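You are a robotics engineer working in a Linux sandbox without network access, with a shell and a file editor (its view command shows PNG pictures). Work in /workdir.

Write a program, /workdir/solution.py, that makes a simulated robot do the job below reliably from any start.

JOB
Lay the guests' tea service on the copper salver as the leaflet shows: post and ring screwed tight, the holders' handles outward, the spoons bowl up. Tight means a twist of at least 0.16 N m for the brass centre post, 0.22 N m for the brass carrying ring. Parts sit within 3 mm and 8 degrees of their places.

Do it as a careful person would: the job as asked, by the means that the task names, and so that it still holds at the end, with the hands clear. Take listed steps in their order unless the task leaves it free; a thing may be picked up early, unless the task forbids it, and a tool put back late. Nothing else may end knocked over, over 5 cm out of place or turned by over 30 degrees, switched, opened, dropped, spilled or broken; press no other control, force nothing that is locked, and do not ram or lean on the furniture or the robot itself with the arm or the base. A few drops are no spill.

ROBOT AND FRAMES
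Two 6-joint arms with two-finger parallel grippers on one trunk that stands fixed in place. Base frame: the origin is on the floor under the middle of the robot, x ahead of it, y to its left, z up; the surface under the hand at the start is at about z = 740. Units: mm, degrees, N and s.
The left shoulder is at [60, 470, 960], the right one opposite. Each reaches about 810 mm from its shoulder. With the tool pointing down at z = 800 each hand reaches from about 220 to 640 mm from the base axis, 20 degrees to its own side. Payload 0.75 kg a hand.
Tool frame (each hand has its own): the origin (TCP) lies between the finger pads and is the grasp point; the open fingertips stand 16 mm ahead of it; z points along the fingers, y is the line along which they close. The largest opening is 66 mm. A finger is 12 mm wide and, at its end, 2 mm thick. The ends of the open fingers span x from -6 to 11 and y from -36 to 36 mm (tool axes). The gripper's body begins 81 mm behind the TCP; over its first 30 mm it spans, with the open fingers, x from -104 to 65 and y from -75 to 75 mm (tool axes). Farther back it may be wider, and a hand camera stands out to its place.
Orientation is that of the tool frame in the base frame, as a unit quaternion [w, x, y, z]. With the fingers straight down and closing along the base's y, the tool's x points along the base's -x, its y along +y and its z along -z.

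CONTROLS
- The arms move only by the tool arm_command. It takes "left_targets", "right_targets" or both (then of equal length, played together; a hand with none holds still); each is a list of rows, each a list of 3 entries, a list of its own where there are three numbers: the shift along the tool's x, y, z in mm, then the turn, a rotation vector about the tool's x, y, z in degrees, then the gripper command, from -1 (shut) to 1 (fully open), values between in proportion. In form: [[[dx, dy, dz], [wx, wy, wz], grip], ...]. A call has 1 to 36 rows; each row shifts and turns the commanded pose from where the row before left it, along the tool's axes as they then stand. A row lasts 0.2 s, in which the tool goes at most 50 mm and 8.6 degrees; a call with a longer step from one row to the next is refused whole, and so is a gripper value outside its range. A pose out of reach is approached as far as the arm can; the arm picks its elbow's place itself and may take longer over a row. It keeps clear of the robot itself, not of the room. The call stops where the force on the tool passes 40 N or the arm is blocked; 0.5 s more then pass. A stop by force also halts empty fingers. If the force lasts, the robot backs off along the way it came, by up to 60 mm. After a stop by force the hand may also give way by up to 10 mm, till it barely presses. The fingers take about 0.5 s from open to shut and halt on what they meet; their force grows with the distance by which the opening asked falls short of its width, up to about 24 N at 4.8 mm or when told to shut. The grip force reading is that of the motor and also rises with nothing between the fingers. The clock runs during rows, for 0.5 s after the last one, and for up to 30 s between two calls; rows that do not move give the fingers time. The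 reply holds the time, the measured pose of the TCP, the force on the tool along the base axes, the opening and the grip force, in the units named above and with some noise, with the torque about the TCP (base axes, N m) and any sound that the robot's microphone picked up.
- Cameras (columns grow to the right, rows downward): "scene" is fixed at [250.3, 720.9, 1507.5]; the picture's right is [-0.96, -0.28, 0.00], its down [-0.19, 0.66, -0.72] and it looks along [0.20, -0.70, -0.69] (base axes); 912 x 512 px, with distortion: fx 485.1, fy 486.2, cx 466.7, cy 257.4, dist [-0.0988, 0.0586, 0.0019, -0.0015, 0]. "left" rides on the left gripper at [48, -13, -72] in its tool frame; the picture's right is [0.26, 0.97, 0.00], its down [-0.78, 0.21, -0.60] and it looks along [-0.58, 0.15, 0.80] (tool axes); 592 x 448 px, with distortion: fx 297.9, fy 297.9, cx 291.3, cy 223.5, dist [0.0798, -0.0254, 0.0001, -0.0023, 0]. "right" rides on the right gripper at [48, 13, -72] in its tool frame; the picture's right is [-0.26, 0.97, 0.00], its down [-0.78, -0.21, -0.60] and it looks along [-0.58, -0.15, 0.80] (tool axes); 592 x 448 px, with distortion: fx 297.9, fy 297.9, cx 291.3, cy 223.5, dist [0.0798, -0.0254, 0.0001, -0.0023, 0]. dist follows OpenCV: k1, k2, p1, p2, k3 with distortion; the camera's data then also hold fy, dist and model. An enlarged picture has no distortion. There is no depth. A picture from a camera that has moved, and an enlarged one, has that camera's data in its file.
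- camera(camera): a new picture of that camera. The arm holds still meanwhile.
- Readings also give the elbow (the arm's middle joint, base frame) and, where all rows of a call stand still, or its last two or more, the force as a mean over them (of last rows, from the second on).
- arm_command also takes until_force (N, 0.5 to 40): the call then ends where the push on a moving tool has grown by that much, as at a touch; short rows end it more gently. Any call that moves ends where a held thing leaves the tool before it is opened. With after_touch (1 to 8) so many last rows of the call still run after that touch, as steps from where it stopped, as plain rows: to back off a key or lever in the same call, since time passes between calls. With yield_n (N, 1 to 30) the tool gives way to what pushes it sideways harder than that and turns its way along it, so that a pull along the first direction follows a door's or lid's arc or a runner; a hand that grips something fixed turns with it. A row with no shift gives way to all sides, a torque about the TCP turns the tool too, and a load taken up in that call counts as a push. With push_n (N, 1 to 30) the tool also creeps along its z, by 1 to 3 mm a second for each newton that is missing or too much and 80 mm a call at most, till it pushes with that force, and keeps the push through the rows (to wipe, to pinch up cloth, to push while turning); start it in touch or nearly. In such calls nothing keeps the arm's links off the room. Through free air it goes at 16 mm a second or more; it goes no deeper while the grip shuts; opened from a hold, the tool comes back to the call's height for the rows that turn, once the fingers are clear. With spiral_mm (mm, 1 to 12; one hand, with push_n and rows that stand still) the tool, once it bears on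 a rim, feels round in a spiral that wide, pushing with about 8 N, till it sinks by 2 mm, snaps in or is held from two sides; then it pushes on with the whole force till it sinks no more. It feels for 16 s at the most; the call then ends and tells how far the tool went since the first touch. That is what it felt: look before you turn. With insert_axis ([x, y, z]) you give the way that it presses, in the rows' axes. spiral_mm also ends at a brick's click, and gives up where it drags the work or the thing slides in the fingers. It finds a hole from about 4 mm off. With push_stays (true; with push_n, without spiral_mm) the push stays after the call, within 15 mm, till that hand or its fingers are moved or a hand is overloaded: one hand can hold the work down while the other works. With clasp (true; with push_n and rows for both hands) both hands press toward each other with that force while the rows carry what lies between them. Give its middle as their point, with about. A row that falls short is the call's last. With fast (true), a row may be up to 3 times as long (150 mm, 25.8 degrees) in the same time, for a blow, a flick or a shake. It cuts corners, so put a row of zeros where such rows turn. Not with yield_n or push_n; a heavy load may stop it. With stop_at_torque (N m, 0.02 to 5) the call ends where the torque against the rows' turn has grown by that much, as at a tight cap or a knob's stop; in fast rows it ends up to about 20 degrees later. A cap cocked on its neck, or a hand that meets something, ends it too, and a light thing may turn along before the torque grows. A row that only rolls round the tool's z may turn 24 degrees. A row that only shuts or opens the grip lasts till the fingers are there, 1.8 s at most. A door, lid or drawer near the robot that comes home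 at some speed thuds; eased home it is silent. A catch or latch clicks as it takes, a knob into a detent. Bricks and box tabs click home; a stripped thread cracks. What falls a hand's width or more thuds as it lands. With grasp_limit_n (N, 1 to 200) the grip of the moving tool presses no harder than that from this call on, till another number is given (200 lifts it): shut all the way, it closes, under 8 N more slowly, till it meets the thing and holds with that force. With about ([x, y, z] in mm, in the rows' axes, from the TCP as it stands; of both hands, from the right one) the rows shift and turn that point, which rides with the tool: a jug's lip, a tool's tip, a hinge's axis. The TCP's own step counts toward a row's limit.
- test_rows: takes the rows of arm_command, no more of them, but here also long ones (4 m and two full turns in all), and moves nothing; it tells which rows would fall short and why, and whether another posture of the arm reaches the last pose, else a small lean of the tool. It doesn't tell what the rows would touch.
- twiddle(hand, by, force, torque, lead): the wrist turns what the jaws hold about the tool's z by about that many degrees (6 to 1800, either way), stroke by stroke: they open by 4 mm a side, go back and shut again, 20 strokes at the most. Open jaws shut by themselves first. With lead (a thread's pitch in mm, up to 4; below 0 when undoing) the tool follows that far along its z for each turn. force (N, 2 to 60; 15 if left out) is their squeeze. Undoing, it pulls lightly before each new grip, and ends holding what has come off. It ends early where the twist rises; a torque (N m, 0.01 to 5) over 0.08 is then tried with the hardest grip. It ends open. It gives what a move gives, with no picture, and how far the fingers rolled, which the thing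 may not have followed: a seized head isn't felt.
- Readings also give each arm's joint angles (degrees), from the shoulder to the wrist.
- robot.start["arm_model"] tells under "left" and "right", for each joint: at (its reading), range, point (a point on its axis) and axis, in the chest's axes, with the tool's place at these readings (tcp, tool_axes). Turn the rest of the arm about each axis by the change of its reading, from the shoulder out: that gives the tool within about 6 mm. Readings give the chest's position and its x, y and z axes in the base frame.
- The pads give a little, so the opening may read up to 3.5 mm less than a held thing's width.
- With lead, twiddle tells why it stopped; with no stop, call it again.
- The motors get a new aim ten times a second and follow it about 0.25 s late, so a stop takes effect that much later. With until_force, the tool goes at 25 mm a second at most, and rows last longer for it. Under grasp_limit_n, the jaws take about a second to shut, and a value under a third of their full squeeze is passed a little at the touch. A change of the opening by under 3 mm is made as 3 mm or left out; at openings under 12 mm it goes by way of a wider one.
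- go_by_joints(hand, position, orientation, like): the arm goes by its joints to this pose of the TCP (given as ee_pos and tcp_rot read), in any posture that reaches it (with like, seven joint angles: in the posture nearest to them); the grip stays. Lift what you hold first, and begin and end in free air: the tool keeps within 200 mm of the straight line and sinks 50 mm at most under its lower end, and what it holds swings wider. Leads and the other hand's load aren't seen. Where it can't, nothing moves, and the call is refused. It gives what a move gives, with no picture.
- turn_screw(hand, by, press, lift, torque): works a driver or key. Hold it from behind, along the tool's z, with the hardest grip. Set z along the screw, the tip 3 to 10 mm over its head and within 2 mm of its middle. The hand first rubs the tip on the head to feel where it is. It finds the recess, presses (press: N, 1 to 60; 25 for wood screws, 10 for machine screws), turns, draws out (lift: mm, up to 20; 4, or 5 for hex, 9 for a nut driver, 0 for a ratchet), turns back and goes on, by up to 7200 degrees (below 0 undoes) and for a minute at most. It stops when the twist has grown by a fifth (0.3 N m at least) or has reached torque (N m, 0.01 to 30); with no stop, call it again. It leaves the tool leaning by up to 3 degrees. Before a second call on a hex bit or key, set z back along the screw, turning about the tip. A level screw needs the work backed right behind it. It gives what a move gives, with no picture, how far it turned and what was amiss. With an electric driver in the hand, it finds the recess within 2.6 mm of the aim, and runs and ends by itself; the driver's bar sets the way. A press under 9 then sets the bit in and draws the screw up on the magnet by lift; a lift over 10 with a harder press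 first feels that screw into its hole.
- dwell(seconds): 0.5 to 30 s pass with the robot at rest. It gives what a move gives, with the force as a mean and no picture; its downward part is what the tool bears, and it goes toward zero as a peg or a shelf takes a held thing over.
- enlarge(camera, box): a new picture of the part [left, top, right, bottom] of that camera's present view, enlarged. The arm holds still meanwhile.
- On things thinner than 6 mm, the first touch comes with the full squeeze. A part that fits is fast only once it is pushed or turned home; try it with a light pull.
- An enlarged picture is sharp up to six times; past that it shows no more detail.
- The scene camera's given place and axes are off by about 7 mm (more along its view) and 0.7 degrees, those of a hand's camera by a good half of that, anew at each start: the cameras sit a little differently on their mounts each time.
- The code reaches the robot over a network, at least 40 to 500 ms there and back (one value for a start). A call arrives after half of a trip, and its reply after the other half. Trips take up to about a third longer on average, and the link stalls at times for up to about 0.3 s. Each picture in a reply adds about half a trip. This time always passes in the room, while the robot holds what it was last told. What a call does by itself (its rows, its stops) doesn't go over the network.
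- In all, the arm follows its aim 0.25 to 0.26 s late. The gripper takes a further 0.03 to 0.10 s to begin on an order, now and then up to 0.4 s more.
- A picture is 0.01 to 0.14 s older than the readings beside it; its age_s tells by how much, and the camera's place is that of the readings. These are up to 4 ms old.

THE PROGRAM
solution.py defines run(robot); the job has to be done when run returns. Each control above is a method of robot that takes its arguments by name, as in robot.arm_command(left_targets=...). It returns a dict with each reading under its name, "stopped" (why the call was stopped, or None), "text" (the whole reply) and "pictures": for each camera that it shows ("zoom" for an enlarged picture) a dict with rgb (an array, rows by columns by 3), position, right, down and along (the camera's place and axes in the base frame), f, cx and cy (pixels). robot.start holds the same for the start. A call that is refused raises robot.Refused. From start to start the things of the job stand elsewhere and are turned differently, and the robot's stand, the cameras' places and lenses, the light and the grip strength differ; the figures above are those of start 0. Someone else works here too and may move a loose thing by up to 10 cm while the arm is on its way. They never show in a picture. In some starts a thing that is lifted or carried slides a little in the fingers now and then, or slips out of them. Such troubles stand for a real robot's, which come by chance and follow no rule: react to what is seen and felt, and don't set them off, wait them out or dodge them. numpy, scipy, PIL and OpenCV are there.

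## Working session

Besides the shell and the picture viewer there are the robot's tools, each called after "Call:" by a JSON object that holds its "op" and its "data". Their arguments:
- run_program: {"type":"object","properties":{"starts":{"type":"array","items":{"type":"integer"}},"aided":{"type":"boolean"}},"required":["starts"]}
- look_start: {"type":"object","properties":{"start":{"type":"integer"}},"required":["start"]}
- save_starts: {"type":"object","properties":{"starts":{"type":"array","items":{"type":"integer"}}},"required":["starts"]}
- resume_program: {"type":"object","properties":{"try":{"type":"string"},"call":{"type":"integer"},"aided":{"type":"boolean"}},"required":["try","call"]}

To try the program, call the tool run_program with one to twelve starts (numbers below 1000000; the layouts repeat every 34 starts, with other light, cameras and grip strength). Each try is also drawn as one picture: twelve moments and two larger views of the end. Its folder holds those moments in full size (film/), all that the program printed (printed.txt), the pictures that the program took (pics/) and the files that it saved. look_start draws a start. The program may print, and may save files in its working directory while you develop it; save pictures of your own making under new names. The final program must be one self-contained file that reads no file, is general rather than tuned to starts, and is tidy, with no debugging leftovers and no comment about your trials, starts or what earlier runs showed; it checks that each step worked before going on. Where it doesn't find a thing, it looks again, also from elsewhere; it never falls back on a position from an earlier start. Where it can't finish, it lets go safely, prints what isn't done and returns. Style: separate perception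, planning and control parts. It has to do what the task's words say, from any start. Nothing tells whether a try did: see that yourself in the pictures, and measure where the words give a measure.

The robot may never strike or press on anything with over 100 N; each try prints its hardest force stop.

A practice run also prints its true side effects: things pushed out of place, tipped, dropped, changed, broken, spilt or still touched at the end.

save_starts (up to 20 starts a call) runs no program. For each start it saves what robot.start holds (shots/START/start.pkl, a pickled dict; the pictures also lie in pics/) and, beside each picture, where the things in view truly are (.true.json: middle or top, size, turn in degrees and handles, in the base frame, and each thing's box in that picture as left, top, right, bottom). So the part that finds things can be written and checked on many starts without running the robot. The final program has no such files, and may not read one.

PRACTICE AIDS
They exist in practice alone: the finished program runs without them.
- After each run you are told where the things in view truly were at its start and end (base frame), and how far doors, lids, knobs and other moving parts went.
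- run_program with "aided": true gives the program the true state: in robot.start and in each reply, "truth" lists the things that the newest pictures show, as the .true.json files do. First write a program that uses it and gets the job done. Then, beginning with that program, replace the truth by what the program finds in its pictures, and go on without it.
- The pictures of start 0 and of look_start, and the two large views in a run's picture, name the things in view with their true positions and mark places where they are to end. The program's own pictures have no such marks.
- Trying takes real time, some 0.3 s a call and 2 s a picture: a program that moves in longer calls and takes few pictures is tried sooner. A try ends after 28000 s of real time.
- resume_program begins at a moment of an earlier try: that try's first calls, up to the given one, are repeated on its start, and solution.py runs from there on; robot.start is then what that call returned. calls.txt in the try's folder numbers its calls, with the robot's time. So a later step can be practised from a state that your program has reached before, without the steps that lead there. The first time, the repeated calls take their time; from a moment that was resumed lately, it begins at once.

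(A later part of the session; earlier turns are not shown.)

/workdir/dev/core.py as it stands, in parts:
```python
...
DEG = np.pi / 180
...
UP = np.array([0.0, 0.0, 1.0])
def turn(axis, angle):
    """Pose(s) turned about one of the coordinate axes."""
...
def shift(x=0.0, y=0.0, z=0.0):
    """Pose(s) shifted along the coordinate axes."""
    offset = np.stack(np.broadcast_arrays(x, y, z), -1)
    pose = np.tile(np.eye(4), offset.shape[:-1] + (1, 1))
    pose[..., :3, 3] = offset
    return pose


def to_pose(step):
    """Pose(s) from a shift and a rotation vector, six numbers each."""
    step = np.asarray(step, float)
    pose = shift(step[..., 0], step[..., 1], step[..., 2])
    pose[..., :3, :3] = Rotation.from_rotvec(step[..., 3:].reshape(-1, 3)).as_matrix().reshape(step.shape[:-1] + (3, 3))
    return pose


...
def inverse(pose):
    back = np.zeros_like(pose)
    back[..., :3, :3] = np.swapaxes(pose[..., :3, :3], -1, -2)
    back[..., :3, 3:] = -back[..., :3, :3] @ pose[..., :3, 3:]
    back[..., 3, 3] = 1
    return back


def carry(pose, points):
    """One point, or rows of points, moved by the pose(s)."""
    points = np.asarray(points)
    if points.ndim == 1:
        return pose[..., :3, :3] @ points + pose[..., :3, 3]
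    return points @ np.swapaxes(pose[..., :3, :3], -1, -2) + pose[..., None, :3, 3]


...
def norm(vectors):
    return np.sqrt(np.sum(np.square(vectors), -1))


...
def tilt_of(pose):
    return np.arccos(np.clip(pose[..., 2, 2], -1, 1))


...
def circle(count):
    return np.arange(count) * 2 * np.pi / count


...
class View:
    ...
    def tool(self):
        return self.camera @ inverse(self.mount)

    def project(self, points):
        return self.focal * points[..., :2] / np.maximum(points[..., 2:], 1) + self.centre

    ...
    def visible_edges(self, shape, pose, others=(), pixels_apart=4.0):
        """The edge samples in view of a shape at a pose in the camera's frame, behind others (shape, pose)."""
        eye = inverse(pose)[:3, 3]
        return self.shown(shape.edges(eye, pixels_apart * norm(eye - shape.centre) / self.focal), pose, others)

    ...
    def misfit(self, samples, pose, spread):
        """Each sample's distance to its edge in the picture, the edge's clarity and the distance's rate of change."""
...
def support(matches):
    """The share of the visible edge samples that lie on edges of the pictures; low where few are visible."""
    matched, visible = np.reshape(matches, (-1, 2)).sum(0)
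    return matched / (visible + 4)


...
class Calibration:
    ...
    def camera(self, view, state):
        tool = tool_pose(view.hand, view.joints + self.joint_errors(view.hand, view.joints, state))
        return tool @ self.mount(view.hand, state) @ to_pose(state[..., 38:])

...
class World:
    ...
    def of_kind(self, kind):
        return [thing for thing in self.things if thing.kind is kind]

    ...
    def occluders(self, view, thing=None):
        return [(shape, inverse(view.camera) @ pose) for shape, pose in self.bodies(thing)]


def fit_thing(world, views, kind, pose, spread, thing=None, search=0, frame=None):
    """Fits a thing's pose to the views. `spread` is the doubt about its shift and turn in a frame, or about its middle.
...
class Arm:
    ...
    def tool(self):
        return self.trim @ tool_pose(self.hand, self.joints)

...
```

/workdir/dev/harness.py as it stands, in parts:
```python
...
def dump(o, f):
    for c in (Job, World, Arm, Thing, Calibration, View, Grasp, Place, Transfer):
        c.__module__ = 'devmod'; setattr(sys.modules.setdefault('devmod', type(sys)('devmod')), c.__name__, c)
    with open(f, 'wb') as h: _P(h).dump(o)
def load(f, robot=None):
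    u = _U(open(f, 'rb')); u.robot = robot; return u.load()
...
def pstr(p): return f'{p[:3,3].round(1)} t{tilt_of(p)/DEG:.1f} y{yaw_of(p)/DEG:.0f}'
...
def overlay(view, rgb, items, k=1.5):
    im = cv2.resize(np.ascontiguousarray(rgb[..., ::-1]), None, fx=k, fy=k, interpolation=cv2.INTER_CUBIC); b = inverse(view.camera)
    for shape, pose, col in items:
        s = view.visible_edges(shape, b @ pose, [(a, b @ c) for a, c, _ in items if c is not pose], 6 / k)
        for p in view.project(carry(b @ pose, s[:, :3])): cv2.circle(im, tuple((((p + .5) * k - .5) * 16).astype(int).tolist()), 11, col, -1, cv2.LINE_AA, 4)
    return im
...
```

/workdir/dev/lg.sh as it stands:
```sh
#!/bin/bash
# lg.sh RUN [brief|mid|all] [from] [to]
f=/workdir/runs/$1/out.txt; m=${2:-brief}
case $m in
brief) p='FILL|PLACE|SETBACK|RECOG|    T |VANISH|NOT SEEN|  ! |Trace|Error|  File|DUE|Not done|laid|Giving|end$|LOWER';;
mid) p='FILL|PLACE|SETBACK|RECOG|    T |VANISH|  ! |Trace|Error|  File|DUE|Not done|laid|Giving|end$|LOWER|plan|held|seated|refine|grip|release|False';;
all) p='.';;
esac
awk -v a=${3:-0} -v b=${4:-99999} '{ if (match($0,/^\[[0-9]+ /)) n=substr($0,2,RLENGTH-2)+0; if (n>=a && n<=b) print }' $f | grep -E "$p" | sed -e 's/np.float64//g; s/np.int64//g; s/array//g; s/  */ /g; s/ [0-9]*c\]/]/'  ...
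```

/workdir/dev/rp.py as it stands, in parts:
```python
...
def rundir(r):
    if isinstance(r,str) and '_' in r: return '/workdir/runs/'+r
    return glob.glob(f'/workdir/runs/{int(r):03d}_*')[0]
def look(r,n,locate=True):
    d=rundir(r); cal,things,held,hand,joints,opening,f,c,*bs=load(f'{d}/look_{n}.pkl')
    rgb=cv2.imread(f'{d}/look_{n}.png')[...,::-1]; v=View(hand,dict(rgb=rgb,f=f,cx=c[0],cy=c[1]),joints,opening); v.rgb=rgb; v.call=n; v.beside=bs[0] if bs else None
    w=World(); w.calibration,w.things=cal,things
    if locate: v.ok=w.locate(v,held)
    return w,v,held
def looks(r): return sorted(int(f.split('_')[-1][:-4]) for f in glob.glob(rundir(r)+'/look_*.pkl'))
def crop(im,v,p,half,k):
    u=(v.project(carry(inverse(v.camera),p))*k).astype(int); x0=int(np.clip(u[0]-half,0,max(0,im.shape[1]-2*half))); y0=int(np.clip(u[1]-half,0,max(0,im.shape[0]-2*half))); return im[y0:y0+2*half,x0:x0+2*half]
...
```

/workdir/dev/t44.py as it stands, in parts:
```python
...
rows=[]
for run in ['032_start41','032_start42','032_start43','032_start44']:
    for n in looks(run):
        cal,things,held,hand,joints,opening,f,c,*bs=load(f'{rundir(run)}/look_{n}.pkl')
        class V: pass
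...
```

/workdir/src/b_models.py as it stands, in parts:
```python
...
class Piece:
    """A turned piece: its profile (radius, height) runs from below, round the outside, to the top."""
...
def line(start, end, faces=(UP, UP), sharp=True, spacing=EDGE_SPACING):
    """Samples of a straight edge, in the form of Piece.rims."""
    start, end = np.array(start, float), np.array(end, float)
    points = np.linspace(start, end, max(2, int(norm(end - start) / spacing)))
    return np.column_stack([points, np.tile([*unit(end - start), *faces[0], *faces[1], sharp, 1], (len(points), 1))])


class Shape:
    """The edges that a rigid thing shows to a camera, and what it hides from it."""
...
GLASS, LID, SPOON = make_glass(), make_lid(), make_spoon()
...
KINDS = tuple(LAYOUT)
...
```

View /workdir/v/m.png

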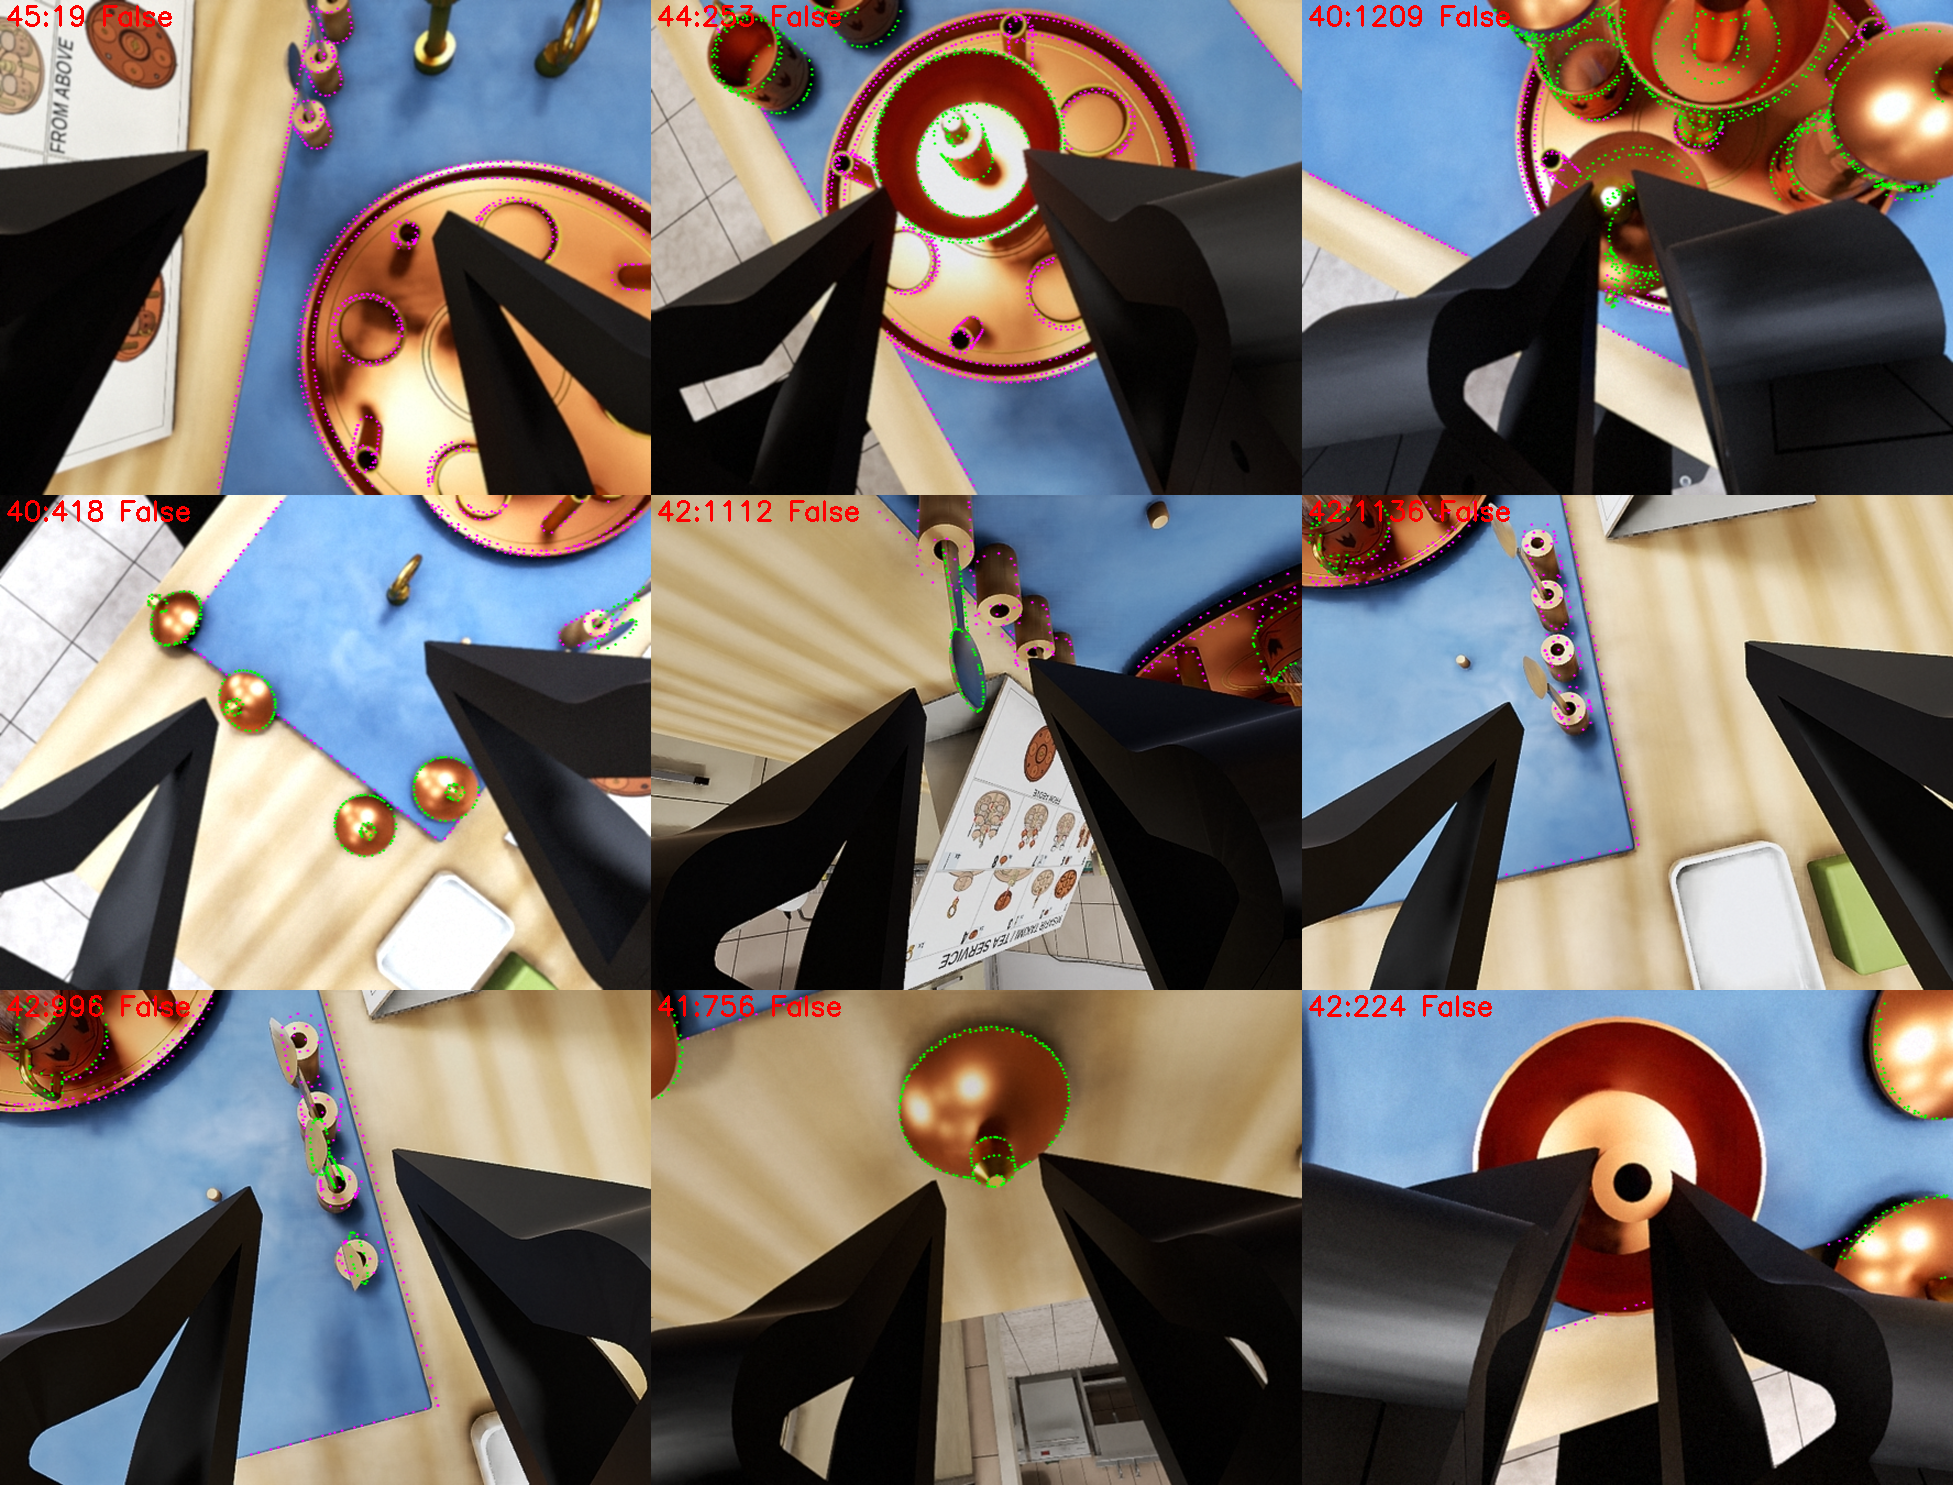

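```bash
cd /workdir; W=160 dev/lg.sh 032_start40 mid 230 560 | grep -vE "LOWER short|seated post|refine (lid|glass|holder|dish|spoon|post)|grip [0-9]" | cut -c1-150 | head -90; tail -22 runs/032_start40/out.txt | cut -c1-160
```

```text
[294 659s] PLACE post 0 off [-0.1 0.1 -0.2] tilt 0.2 yaw 74
[294 659s] FILL dish 0
[294 659s] plan ('dish', '[384.1 -83.5 751.8] t0.3 y-1', 'left', (0.4), None)
[294 659s] grip ((17), 'w', (18), ([378.99, -80.53, 784.86]), ([ 0.36, -0.21, -0.91]))
[298 673s] grip ((17), 'w', (18), ([379.99, -81.67, 785. ]), ([ 0.35, -0.23, -0.91]))
[313 695s] held dish change [ 1.1 -0. 0.7 -0.3 0.7 -0.4] foot [-9.2 0.2 33. ] dfoot [1.5 0.2 0.8] [386.8 -85.2 762.8] t0.7 y-124 sup 0.72 [[246.0, 338
[313 695s] release (0, '[485.6 118.9 844. ] t0.0 y143', ([-0.25, -0.34, -0.91]))
[318 711s] held dish change [-0.4 -0.1 0.9 0.2 0.3 -0.1] foot [-9.4 0.1 33.9] dfoot [-0.2 -0.2 0.9] [485.3 118.9 899.4] t0.4 y143 sup 0.62 [[211.0, 33
[318 711s] release (0, '[485.6 119.1 844. ] t0.0 y143', ([-0.25, -0.33, -0.91]))
[337 738s] seated dish [485.6 119.6 842.3] t1.6 y144 moved [-0.6 -0.2 -0.8] sup 0.54 [[203.0, 371.0]]
[337 738s] PLACE dish 0 off [ 0.3 -0.3 -1.7] tilt 1.6 yaw 144
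[369 820s] refine ring [481.3 -79.9 752.3] t0.0 y91 moved [-1.4 -0.3 0.3] sup 0.43 [[36.0, 86.0], [43.0, 94.0], [43.0, 95.0]]
[369 820s] RECOGNISE [-200. -445.] [262. 485.] False 15 views; missing ['ring']
[399 922s] refine ring [481.6 -80. 752.2] t0.1 y89 moved [-1.1 -0.3 0.2] sup 0.44 [[37.0, 73.0], [41.0, 94.0], [41.0, 95.0]]
[399 922s] RECOGNISE [-200. -445.] [262. 485.] False 27 views; missing ['ring']
[418 988s] locate right False mat [486.09 121.27 0.16 -0.1 -1.42 -0.08] trim [ 0. 0. 0. 0. 0. -0.] tool [ 515. -229. 983.]
[428 1020s] seated ring [486.1 119.7 878.8] t0.3 y4 moved [-0. -0.2 0.8] sup 0.25 [[0.0, 0.0], [18.0, 61.0], [0.0, 0.0], [0.0, 0.0], [27.0, 107.0], [0
[428 1020s] refine ring [481.6 -79.7 752.2] t0.1 y87 moved [-1.2 -0.1 0.2] sup 0.45 [[39.0, 74.0], [45.0, 92.0], [36.0, 95.0]]
[428 1020s] RECOGNISE [-200. -445.] [262. 485.] True 39 views; missing ['ring']
[428 1020s] FILL ring 0
[428 1020s] SETBACK there is no ring to be had
[428 1020s] refine ring [481.7 -80. 752.2] t0.1 y90 moved [-1.1 -0.3 0.2] sup 0.45 [[38.0, 73.0], [42.0, 94.0], [41.0, 95.0]]
[428 1020s] RECOGNISE [-200. -445.] [262. 485.] False 39 views; missing ['ring']
[428 1020s] refine ring [481.7 -80. 752.2] t0.1 y90 moved [-1.1 -0.3 0.2] sup 0.45 [[38.0, 73.0], [42.0, 94.0], [41.0, 95.0]]
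[428 1020s] RECOGNISE [-200. -445.] [262. 485.] False 39 views; missing ['ring']
[428 1020s] seated ring [486.1 119.7 878.8] t0.3 y4 moved [-0. -0.2 0.8] sup 0.25 [[0.0, 0.0], [18.0, 61.0], [0.0, 0.0], [0.0, 0.0], [27.0, 107.0], [0
[428 1020s] refine ring [481.7 -80. 752.2] t0.1 y90 moved [-1.1 -0.3 0.2] sup 0.45 [[38.0, 73.0], [42.0, 94.0], [41.0, 95.0]]
[428 1020s] RECOGNISE [-200. -445.] [262. 485.] True 39 views; missing ['ring']
[428 1020s] FILL ring 0
[428 1020s] SETBACK there is no ring to be had
[428 1020s] refine ring [481.7 -80. 752.2] t0.1 y90 moved [-1.1 -0.3 0.2] sup 0.45 [[38.0, 73.0], [42.0, 94.0], [41.0, 95.0]]
[428 1020s] RECOGNISE [-200. -445.] [262. 485.] False 39 views; missing ['ring']
[428 1020s] refine ring [481.7 -80. 752.2] t0.1 y90 moved [-1.1 -0.3 0.2] sup 0.45 [[38.0, 73.0], [42.0, 94.0], [41.0, 95.0]]
[428 1020s] RECOGNISE [-200. -445.] [262. 485.] False 39 views; missing ['ring']
[428 1020s] seated ring [486.1 119.7 878.8] t0.3 y4 moved [-0. -0.2 0.8] sup 0.25 [[0.0, 0.0], [18.0, 61.0], [0.0, 0.0], [0.0, 0.0], [27.0, 107.0], [0
[428 1020s] refine ring [481.7 -80. 752.2] t0.1 y90 moved [-1.1 -0.3 0.2] sup 0.45 [[38.0, 73.0], [42.0, 94.0], [41.0, 95.0]]
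[428 1020s] RECOGNISE [-200. -445.] [262. 485.] True 39 views; missing ['ring']
[428 1020s] FILL ring 0
[428 1020s] SETBACK there is no ring to be had
[428 1020s] refine ring [481.7 -80. 752.2] t0.1 y90 moved [-1.1 -0.3 0.2] sup 0.45 [[38.0, 73.0], [42.0, 94.0], [41.0, 95.0]]
[428 1020s] RECOGNISE [-200. -445.] [262. 485.] False 39 views; missing ['ring']
[428 1020s] refine ring [481.7 -80. 752.2] t0.1 y90 moved [-1.1 -0.3 0.2] sup 0.45 [[38.0, 73.0], [42.0, 94.0], [41.0, 95.0]]
[428 1020s] RECOGNISE [-200. -445.] [262. 485.] False 39 views; missing ['ring']
[432 1063s] seated ring [486. 119.7 878.8] t0.3 y4 moved [-0. -0.2 0.8] sup 0.25 [[0.0, 0.0], [18.0, 61.0], [0.0, 0.0], [0.0, 0.0], [27.0, 107.0], [0.
[432 1063s] refine ring [481.7 -80. 752.2] t0.1 y89 moved [-1.1 -0.3 0.2] sup 0.44 [[36.0, 73.0], [42.0, 94.0], [40.0, 95.0]]
[432 1063s] RECOGNISE [-200. -445.] [262. 485.] True 40 views; missing ['ring']
[432 1063s] FILL ring 0
[432 1063s] SETBACK there is no ring to be had
[432 1063s] refine ring [481.6 -76.9 753.2] t5.1 y87 moved [-1.2 2.7 1.2] sup 0.48 [[41.0, 75.0], [44.0, 95.0], [40.0, 90.0]]
[432 1063s] RECOGNISE [-200. -445.] [262. 485.] False 40 views; missing ['ring']
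[432 1063s] refine ring [481.7 -80. 752.2] t0.1 y89 moved [-1.1 -0.3 0.2] sup 0.44 [[36.0, 73.0], [42.0, 94.0], [40.0, 95.0]]
[432 1063s] RECOGNISE [-200. -445.] [262. 485.] False 40 views; missing ['ring']
[432 1063s] seated ring [486. 119.7 878.8] t0.3 y4 moved [-0. -0.2 0.8] sup 0.25 [[0.0, 0.0], [18.0, 61.0], [0.0, 0.0], [0.0, 0.0], [27.0, 107.0], [0.
[432 1063s] refine ring [481.6 -76.8 753.2] t5.3 y87 moved [-1.2 2.8 1.2] sup 0.48 [[44.0, 76.0], [44.0, 95.0], [40.0, 91.0]]
[432 1063s] RECOGNISE [-200. -445.] [262. 485.] True 40 views; missing [] 
 T ring [481. -79. 780.] t5 None
[432 1063s] FILL ring 0
[432 1063s] plan ('ring', '[481.6 -76.8 753.2] t5.3 y87', 'right', (4.1), ([361.68, -21.92, 752. ]))
[434 1100s] grip ((12), 'w', (6.6), ([481.26, -81.15, 810.85]), ([ 0.01, 0.09, -1. ]))
[437 1107s] refine ring [481.4 -78.7 751.8] t0.1 y89 moved [-0.1 -1.8 -1.4] sup 0.53 [[72.0, 131.0]]
[437 1107s] grip ((11), 'w', (6.6), ([481.34, -78.46, 809.71]), ([ 0. , 0.09, -1. ]))
[440 1113s] refine ring [481.5 -79. 751.9] t0.1 y88 moved [ 0.1 -0.3 0.1] sup 0.54 [[85.0, 153.0]]
[446 1122s] held ring change [-0.8 -0.2 0.3 0.3 1. -2.1] foot [ 4.5 -0.8 59.5] dfoot [ 0.2 -0.7 0.2] [480. -80.5 762.5] t1.3 y91 sup 0.61 [[75.0, 119.
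[446 1122s] release (None, '[361.7 -21.9 752. ] t0.0 y0', ([ 0.1 , 0.01, -1. ]))
[450 1133s] held ring change [ 1.2 0.2 -0.6 -0.1 -0.9 0.9] foot [ 4.8 -0.4 59. ] dfoot [ 0.3 0.4 -0.5] [360.6 -23.1 763.6] t0.8 y-1 sup 0.7 [[87.0, 11
[450 1133s] release (None, '[361.7 -21.9 752. ] t0.0 y0', ([ 0.08, 0.01, -1. ]))
[459 1147s] refine ring [362. -22.7 751.8] t0.1 y-1 moved [ 0.4 -0.7 0.4] sup 0.48 [[69.0, 139.0]]
[459 1147s] SETBACK the ring isn't where it was
[466 1165s] seated ring [486.1 120.3 880.2] t0.6 y0 moved [0.1 0.5 2.2] sup 0.52 [[0.0, 0.0], [9.0, 14.0], [0.0, 0.0]]
[466 1165s] PLACE ring 0 off [0.3 0.3 2.2] tilt 0.6 yaw 0
[466 1165s] RECOGNISE [-204.93 -223. ] [-44.93 -63. ] True 3 views; missing [] 
 T ring [486. 120. 907.] t1 0
[466 1165s] FILL ring 0
[466 1165s] plan ('ring', '[486.1 120.3 880.2] t0.6 y0', 'left', (0.2), None)
[467 1174s] grip ((49), 'w', (6.6), ([485.5 , 119.87, 937.98]), ([-0.01, 0.01, -1. ]))
[470 1183s] seated ring [483.8 125.8 881.1] t4.5 y7 moved [-2.3 5.5 1. ] sup 0.31 [[44.0, 138.0]]
[470 1183s] SETBACK the ring isn't where it was
[479 1206s] seated ring [485.4 120.1 878.4] t1.8 y91 moved [-0.6 0.2 0.4] sup 0.27 [[83.0, 223.0], [19.0, 119.0], [45.0, 192.0]]
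[479 1206s] RECOGNISE [-79.79 -81.16] [80.21 78.84] True 3 views; missing ['ring']
[495 1247s] seated ring [485.4 119.8 878.1] t1.4 y94 moved [-0.5 -0.1 0.1] sup 0.27 [[73.0, 220.0], [22.0, 115.0], [46.0, 189.0], [0.0, 0.0], [1.0, 14
[495 1247s] refine ring [362.6 -22.2 752.2] t0.1 y1 moved [2. 0.1 0.2] sup 0.61 [[44.0, 69.0], [11.0, 14.0], [59.0, 101.0]]
[495 1247s] RECOGNISE [-149.79 -151.16] [150.21 148.84] True 9 views; missing [] 
 T ring [363. -22. 779.] t0 None
[495 1247s] FILL ring 0
[495 1247s] plan ('ring', '[362.6 -22.2 752.2] t0.1 y1', 'left', (0.1), None)
[496 1256s] grip ((49), 'w', (6.6), ([361.55, -22.25, 810.03]), ([ 0., 0., -1.]))
[499 1264s] refine ring [362.6 -23.2 751.9] t0.1 y0 moved [-0.1 -1. -0.3] sup 0.69 [[98.0, 137.0]]
[499 1264s] grip ((49), 'w', (6.6), ([361.65, -23.2 , 809.72]), ([-0., 0., -1.]))
[502 1268s] refine ring [362.3 -23.1 751.9] t0.1 y-0 moved [-0.3 0.1 -0. ] sup 0.64 [[99.0, 150.0]]
[506 1275s] held ring change [-0.3 -0.4 -0.3 -0.9 0.4 0.2] foot [ 0.7 0.7 57.4] dfoot [ 0.1 0.5 -0.4] [361.7 -22.9 762.8] t0.7 y-0 sup 0.67 [[87.0, 12
  File "solution.py", line 2384, in recover
    self.overview()
    ~~~~~~~~~~~~~^^
  File "solution.py", line 2048, in overview
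    self.go(pointing_down(self.arm.hand, max(x - 220, 250), y + 60 * SIDE[self.arm.hand] - 30, 1050))
    ~~~~~~~^^^^^^^^^^^^^^^^^^^^^^^^^^^^^^^^^^^^^^^^^^^^^^^^^^^^^^^^^^^^^^^^^^^^^^^^^^^^^^^^^^^^^^^^^^
  File "solution.py", line 2016, in go
    legs = plan_route(clutter, arm.hand, arm.joints, joints, max(arm.gap, arm.opening), load,
                      max(CARRY_HEIGHT, self.unseen() + 15))
  File "solution.py", line 1644, in plan_route
    up, down = way_up(start, height), way_up(goal, height)
                                      ~~~~~~^^^^^^^^^^^^^^
  File "solution.py", line 1640, in way_up
    way, margins = max(((way, kept(way)) for way in ways), key=lambda option: (option[1].min(), option[1].mean()))
                   ~~~^^^^^^^^^^^^^^^^^^^^^^^^^^^^^^^^^^^^^^^^^^^^^^^^^^^^^^^^^^^^^^^^^^^^^^^^^^^^^^^^^^^^^^^^^^^^
  File "solution.py", line 1640, in <lambda>
    way, margins = max(((way, kept(way)) for way in ways), key=lambda option: (option[1].min(), option[1].mean()))
                                                                               ~~~~~~~~~~~~~^^
    return umr_minimum(a, axis, None, out, keepdims, initial, where)
ValueError: zero-size array to reduction operation minimum which has no identity
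[1209 2569s 483c] end
```

```bash
cd /workdir/dev; cat > t46.py <<'EOF'
from rp import *
# show match status per sample: run:call:kind[:x,y,z,yaw]
def marks(w,v,kind,pose,thing,K):
    seen=inverse(v.camera)@pose; s=v.visible_edges(kind.shape,seen,w.occluders(v,thing),3); d,c,_=v.misfit(s,seen,1.0)
    im=overlay(v,v.rgb,[],K); raw=im.copy()
    for p,dd,cc in zip(v.project(carry(seen,s[:,:3])),d,c):
        col=(0,255,0) if abs(dd)<1 and cc>.6 else (0,255,255) if abs(dd)<1 and cc>0 else (0,0,255) if cc>0 else (255,0,255)
        cv2.circle(im,tuple((((p+.5)*K-.5)*16).astype(int).tolist()),26,col,-1,cv2.LINE_AA,4)
    return raw,im
if __name__=='__main__':
  out=[]
  for a in sys.argv[1:]:
    run,n,k,*p=a.split(':'); kind={x.name:x for x in KINDS}[k]; w,v,held=look('032_start'+run if len(run)<4 else run,int(n))
    if p: x=list(map(float,p[0].split(','))); pose,th=shift(*x[:3])@turn(Z,x[3]*DEG),None
    else: th=min(w.of_kind(kind),key=lambda t:norm(t.pose[:2,3]-v.tool[:2,3])); pose=th.pose
    pose,m=(fit_seated if th and th.place is not None or kind is SPOON and tilt_of(pose)<1 else refine)(w,[v],kind,pose,th); print(a,pstr(pose),support(m))
    c=carry(pose,kind.shape.centre); K=min(9,norm(c-v.camera[:3,3])/v.focal*220/kind.shape.radius)
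    out+=[cv2.resize(crop(i,v,c,240,K),(480,480)) for i in marks(w,v,kind,pose,th,K)]
  cv2.imwrite('/workdir/v/m.png',np.vstack([np.hstack(out[0::2]),np.hstack(out[1::2])]))
EOF
python3 t46.py 40:418:ring:481.6,-80,752,90 40:437:ring 40:459:ring 40:499:ring
```

```text
40:418:ring:481.6,-80,752,90 [480.  -78.7 752.1] t5.7 y92 0.6135607903653925
40:437:ring [481.4 -78.8 751.9] t0.1 y88 0.5256853258168256
40:459:ring [362.  -22.7 751.8] t0.1 y-1 0.48614609970913064
40:499:ring [362.6 -23.2 751.9] t0.1 y0 0.7011193905739074
```

View /workdir/v/m.png

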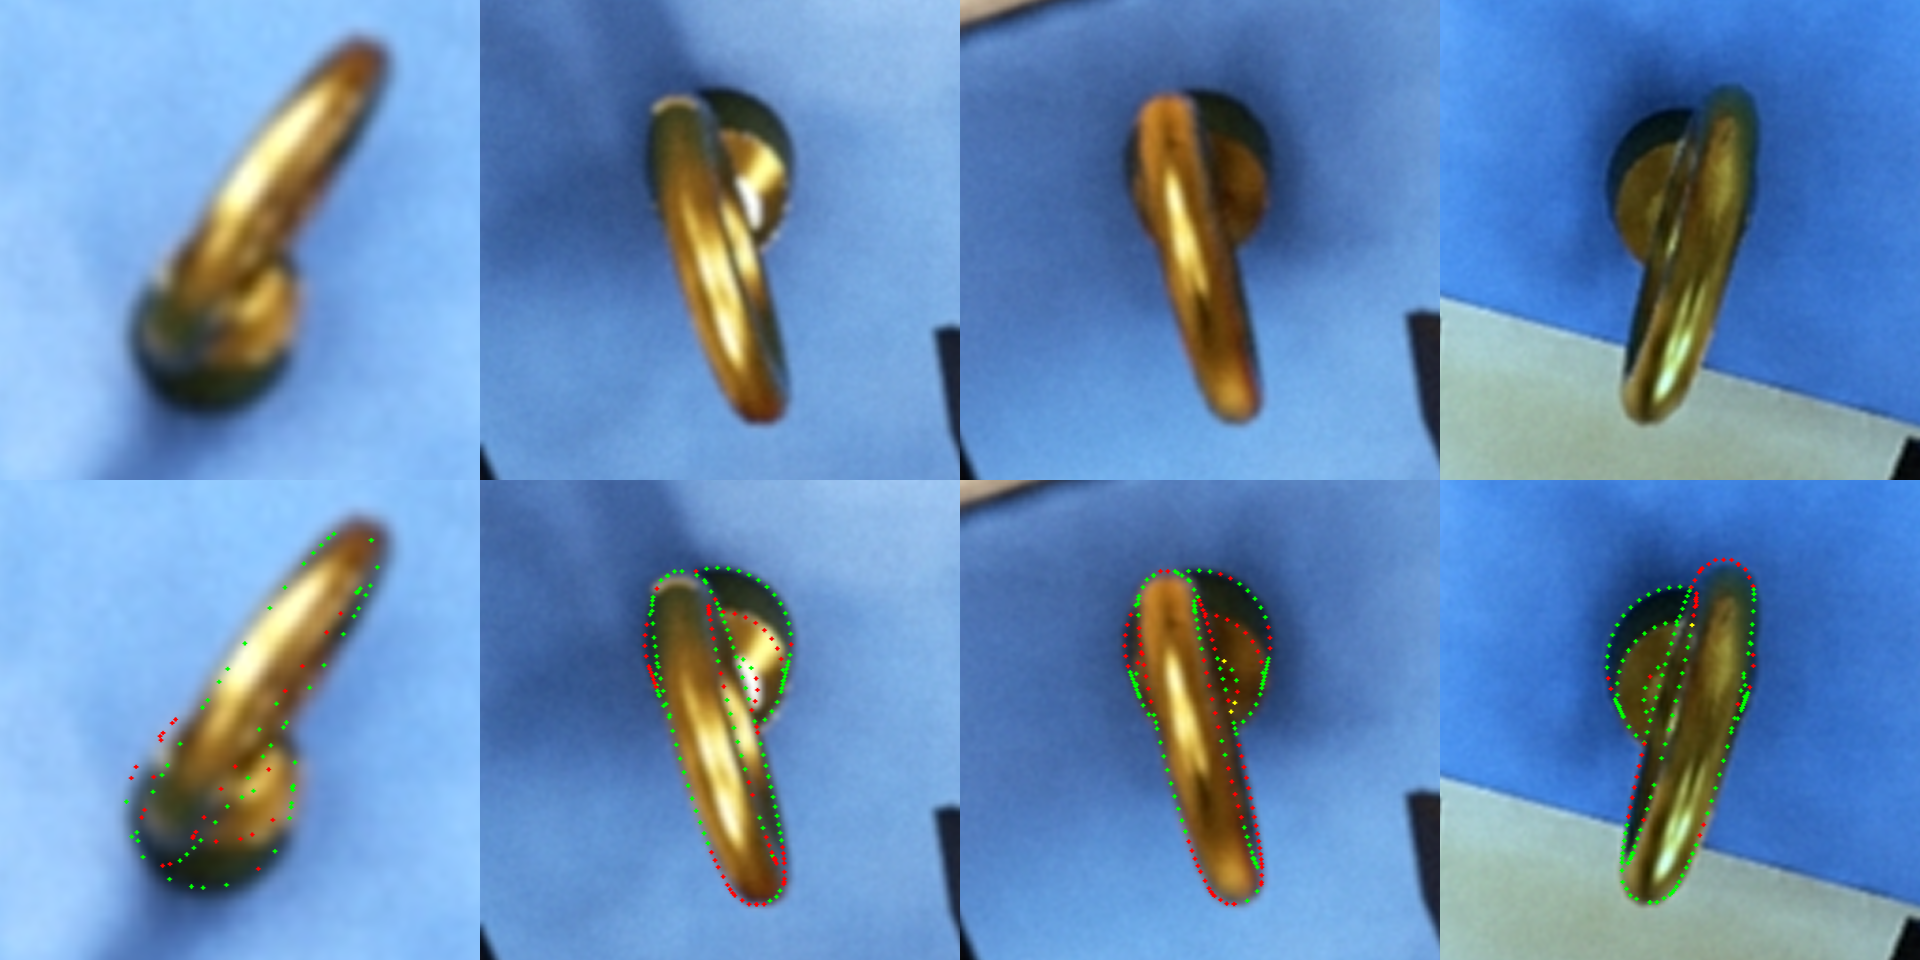

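```bash
cd /workdir/dev; cat > t47.py <<'EOF'
from rp import *
import pickle
def spoon_shape(p):
    w0,w1,z1,w2,z2,t,zc,b,a,yr,d=p
    ang=np.linspace(0,np.pi/2,6)
    prof=[(a*np.sin(x),-d*np.cos(x)) for x in ang]
    prof+=[(r*0.93,h*0.85) for r,h in prof[::-1]]
    bowl=Piece(prof,shift(0,yr,zc)@turn(X,-np.pi/2)@np.diag([1,b/a,1,1]),crease=50*DEG)
    stem=[(w0,0),(w1,z1),(w2,z2)]
    lines=[line((sx*r0,sy*t,z0),(sx*r1,sy*t,z1_),((sx,0,0),(0,sy,0)),False) for (r0,z0),(r1,z1_) in zip(stem,stem[1:]) for sx in (1,-1) for sy in (1,-1)]
    lines+=[line((-w0+.5,sy*t,0),(w0-.5,sy*t,0),(-UP,(0,sy,0)),False) for sy in (1,-1)]
    return Shape([bowl],lines)
class K: pass
if __name__=='__main__':
    data=[]
    for run in ['032_start41','032_start42','032_start43','032_start44']:
        for n in looks(run):
            cal,things,held,hand,joints,opening,f,c,*bs=load(f'{rundir(run)}/look_{n}.pkl')
            v=K(); v.hand=hand; v.joints=joints; cam=cal.camera(v,np.r_[cal.state,np.zeros(6)]); idx=[]
            for t in things:
                if t.kind is SPOON:
                    e=carry(inverse(t.pose),cam[:3,3])-[0,0,70]; p=carry(inverse(cam)@t.pose,np.array([[0,0,35.],[0,0,105]]))
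                    if (np.abs(p[:,0]/p[:,2])<.9).all() and (np.abs(p[:,1]/p[:,2])<.7).all() and (p[:,2]>0).all() and norm(e)<175 and abs(e[2])/norm(e)<.85 and n>800: idx.append(things.index(t))
            if idx:
                w,v,h=look(run,n)
                if v.ok:
                    for i in idx:
                        th=w.things[i]; pose,m=(fit_seated if tilt_of(th.pose)<1 else refine)(w,[v],SPOON,th.pose,th)
                        if support(m)>.45 and m[0,1]>50: data.append((run,n,i,pose,support(m)))
    print(len(data)); pickle.dump(data,open('spoons.pkl','wb'))
EOF
time python3 t47.py; cat > t48.py <<'EOF'
from t47 import *
data=pickle.load(open('spoons.pkl','rb')); rng=np.random.default_rng(0)
ly=[d for d in data if tilt_of(d[3])>1]; up=[d for d in data if tilt_of(d[3])<1]; data=ly+[up[i] for i in rng.choice(len(up),min(len(up),36),replace=False)]
items=[]
for run,n,i,pose,s in data:
    w,v,h=look(run,n); items.append([w,v,w.things[i],pose])
p=np.array([3.8,3.9,48,2.0,75,1.2,89.6,15.4,9.4,2.3,4.6]); k=K()
def one(it,pose,search=0):
    w,v,th,_=it
    if tilt_of(pose)>1: return fit_thing(w,[v],k,pose,(2,2,.7,2*DEG,2*DEG,3*DEG),th,search)
    return fit_thing(w,[v],k,pose,(0.7,0.7,0.3,2*DEG,2*DEG,6*DEG),th,search,shift(*carry(pose,20*UP)))
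def refit(p):
    k.shape=spoon_shape(p); S=[]
    for it in items:
        r=max((one(it,it[3]@turn(Z,a),300) for a in (0,np.pi)),key=lambda r:support(r[1])); it[3]=r[0]; S.append(support(r[1]))
    print(np.round(S,2),np.mean(S),flush=True)
def score(p):
    sh=spoon_shape(p); tot=[]
    for w,v,th,pose in items:
        seen=inverse(v.camera)@pose; s=v.visible_edges(sh,seen,w.occluders(v,th),1.5)
        for _ in range(2):
            d,c,rate=v.misfit(s,seen,1.5); wt=c/(1+(d/1.2)**2)**2
            st=np.linalg.solve(rate.T@(rate*wt[:,None])/3+np.diag(np.array([1,1,.3,1*DEG,1*DEG,3*DEG])**-2.),rate.T@(wt*d)/3); seen=seen@to_pose(st)
        d,c,_=v.misfit(s,seen,1.2); tot.append(np.mean(c*np.exp(-.5*(d/.8)**2)))
    return np.mean(tot)
print(np.mean([d[4] for d in data]))
steps=np.array([.3,.25,4,.25,1,.2,.4,.4,.25,.3,.4])
for it in range(4):
    refit(p); best=score(p)
    for j in range(len(p)):
        for sg in (1,-1):
            moved=False
            while True:
                q=p.copy(); q[j]+=sg*steps[j]; s=score(q)
                if s>best: p,best,moved=q,s,True
                else: break
            if moved: break
    print(p,best,flush=True); steps*=.75
refit(p)
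EOF
time python3 t48.py
```

```text
70
0.6343685409578286
[0.86 0.82 0.85 0.89 0.78 0.73 0.71 0.76 0.83 0.75 0.65 0.7  0.69 0.71 0.84 0.66 0.82 0.65 0.69 0.76 0.71 0.67 0.53 0.73 0.77 0.76 0.78 0.77 0.68 0.78 0.83 0.75 0.72 0.72 0.84 0.79 0.75 0.72 0.61 0.8  0.63] 0.7435364773584534
[ 3.8   3.65 48.    2.   74.    1.2  89.6  15.4   9.4   2.6   4.6 ] 0.7150235687733207
[0.86 0.86 0.85 0.89 0.88 0.76 0.76 0.79 0.83 0.73 0.66 0.67 0.71 0.73 0.78 0.64 0.78 0.69 0.72 0.8  0.74 0.68 0.57 0.75 0.78 0.8  0.81 0.78 0.65 0.68 0.83 0.74 0.73 0.74 0.85 0.8  0.82 0.8  0.64 0.83 0.67] 0.7583408453946305
[ 4.02  3.65 45.    2.   74.    1.2  89.6  15.4   9.4   2.6   4.6 ] 0.73050329829029
[0.86 0.86 0.85 0.89 0.88 0.74 0.77 0.8  0.86 0.75 0.66 0.67 0.71 0.7  0.78 0.64 0.85 0.71 0.73 0.76 0.75 0.71 0.54 0.77 0.77 0.81 0.8  0.75 0.67 0.72 0.84 0.74 0.72 0.73 0.84 0.82 0.79 0.78 0.65 0.83 0.77] 0.7625213219789012
[ 4.19  3.79 45.    2.   74.    1.09 89.6  15.18  9.26  2.6   4.6 ] 0.7389395410806693
[0.86 0.87 0.85 0.89 0.83 0.78 0.79 0.8  0.84 0.75 0.72 0.68 0.73 0.71 0.8  0.63 0.85 0.69 0.75 0.78 0.74 0.67 0.56 0.81 0.75 0.78 0.8  0.75 0.67 0.75 0.83 0.72 0.71 0.75 0.84 0.84 0.83 0.77 0.76 0.81 0.74] 0.7678279520794865
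[ 4.07  3.79 45.    2.   73.58  1.09 89.6  15.34  9.26  2.6   4.6 ] 0.7416454736268404
[0.86 0.87 0.85 0.89 0.86 0.77 0.78 0.78 0.83 0.72 0.71 0.68 0.72 0.71 0.8  0.64 0.86 0.7  0.76 0.79 0.75 0.68 0.58 0.8  0.78 0.8  0.81 0.73 0.67 0.72 0.83 0.72 0.7  0.72 0.83 0.84 0.83 0.79 0.76 0.83 0.73] 0.7678269259653592
real	0m41.230s
user	0m44.947s
sys	0m1.326s

real	1m3.049s
user	1m2.282s
sys	0m0.535s
```

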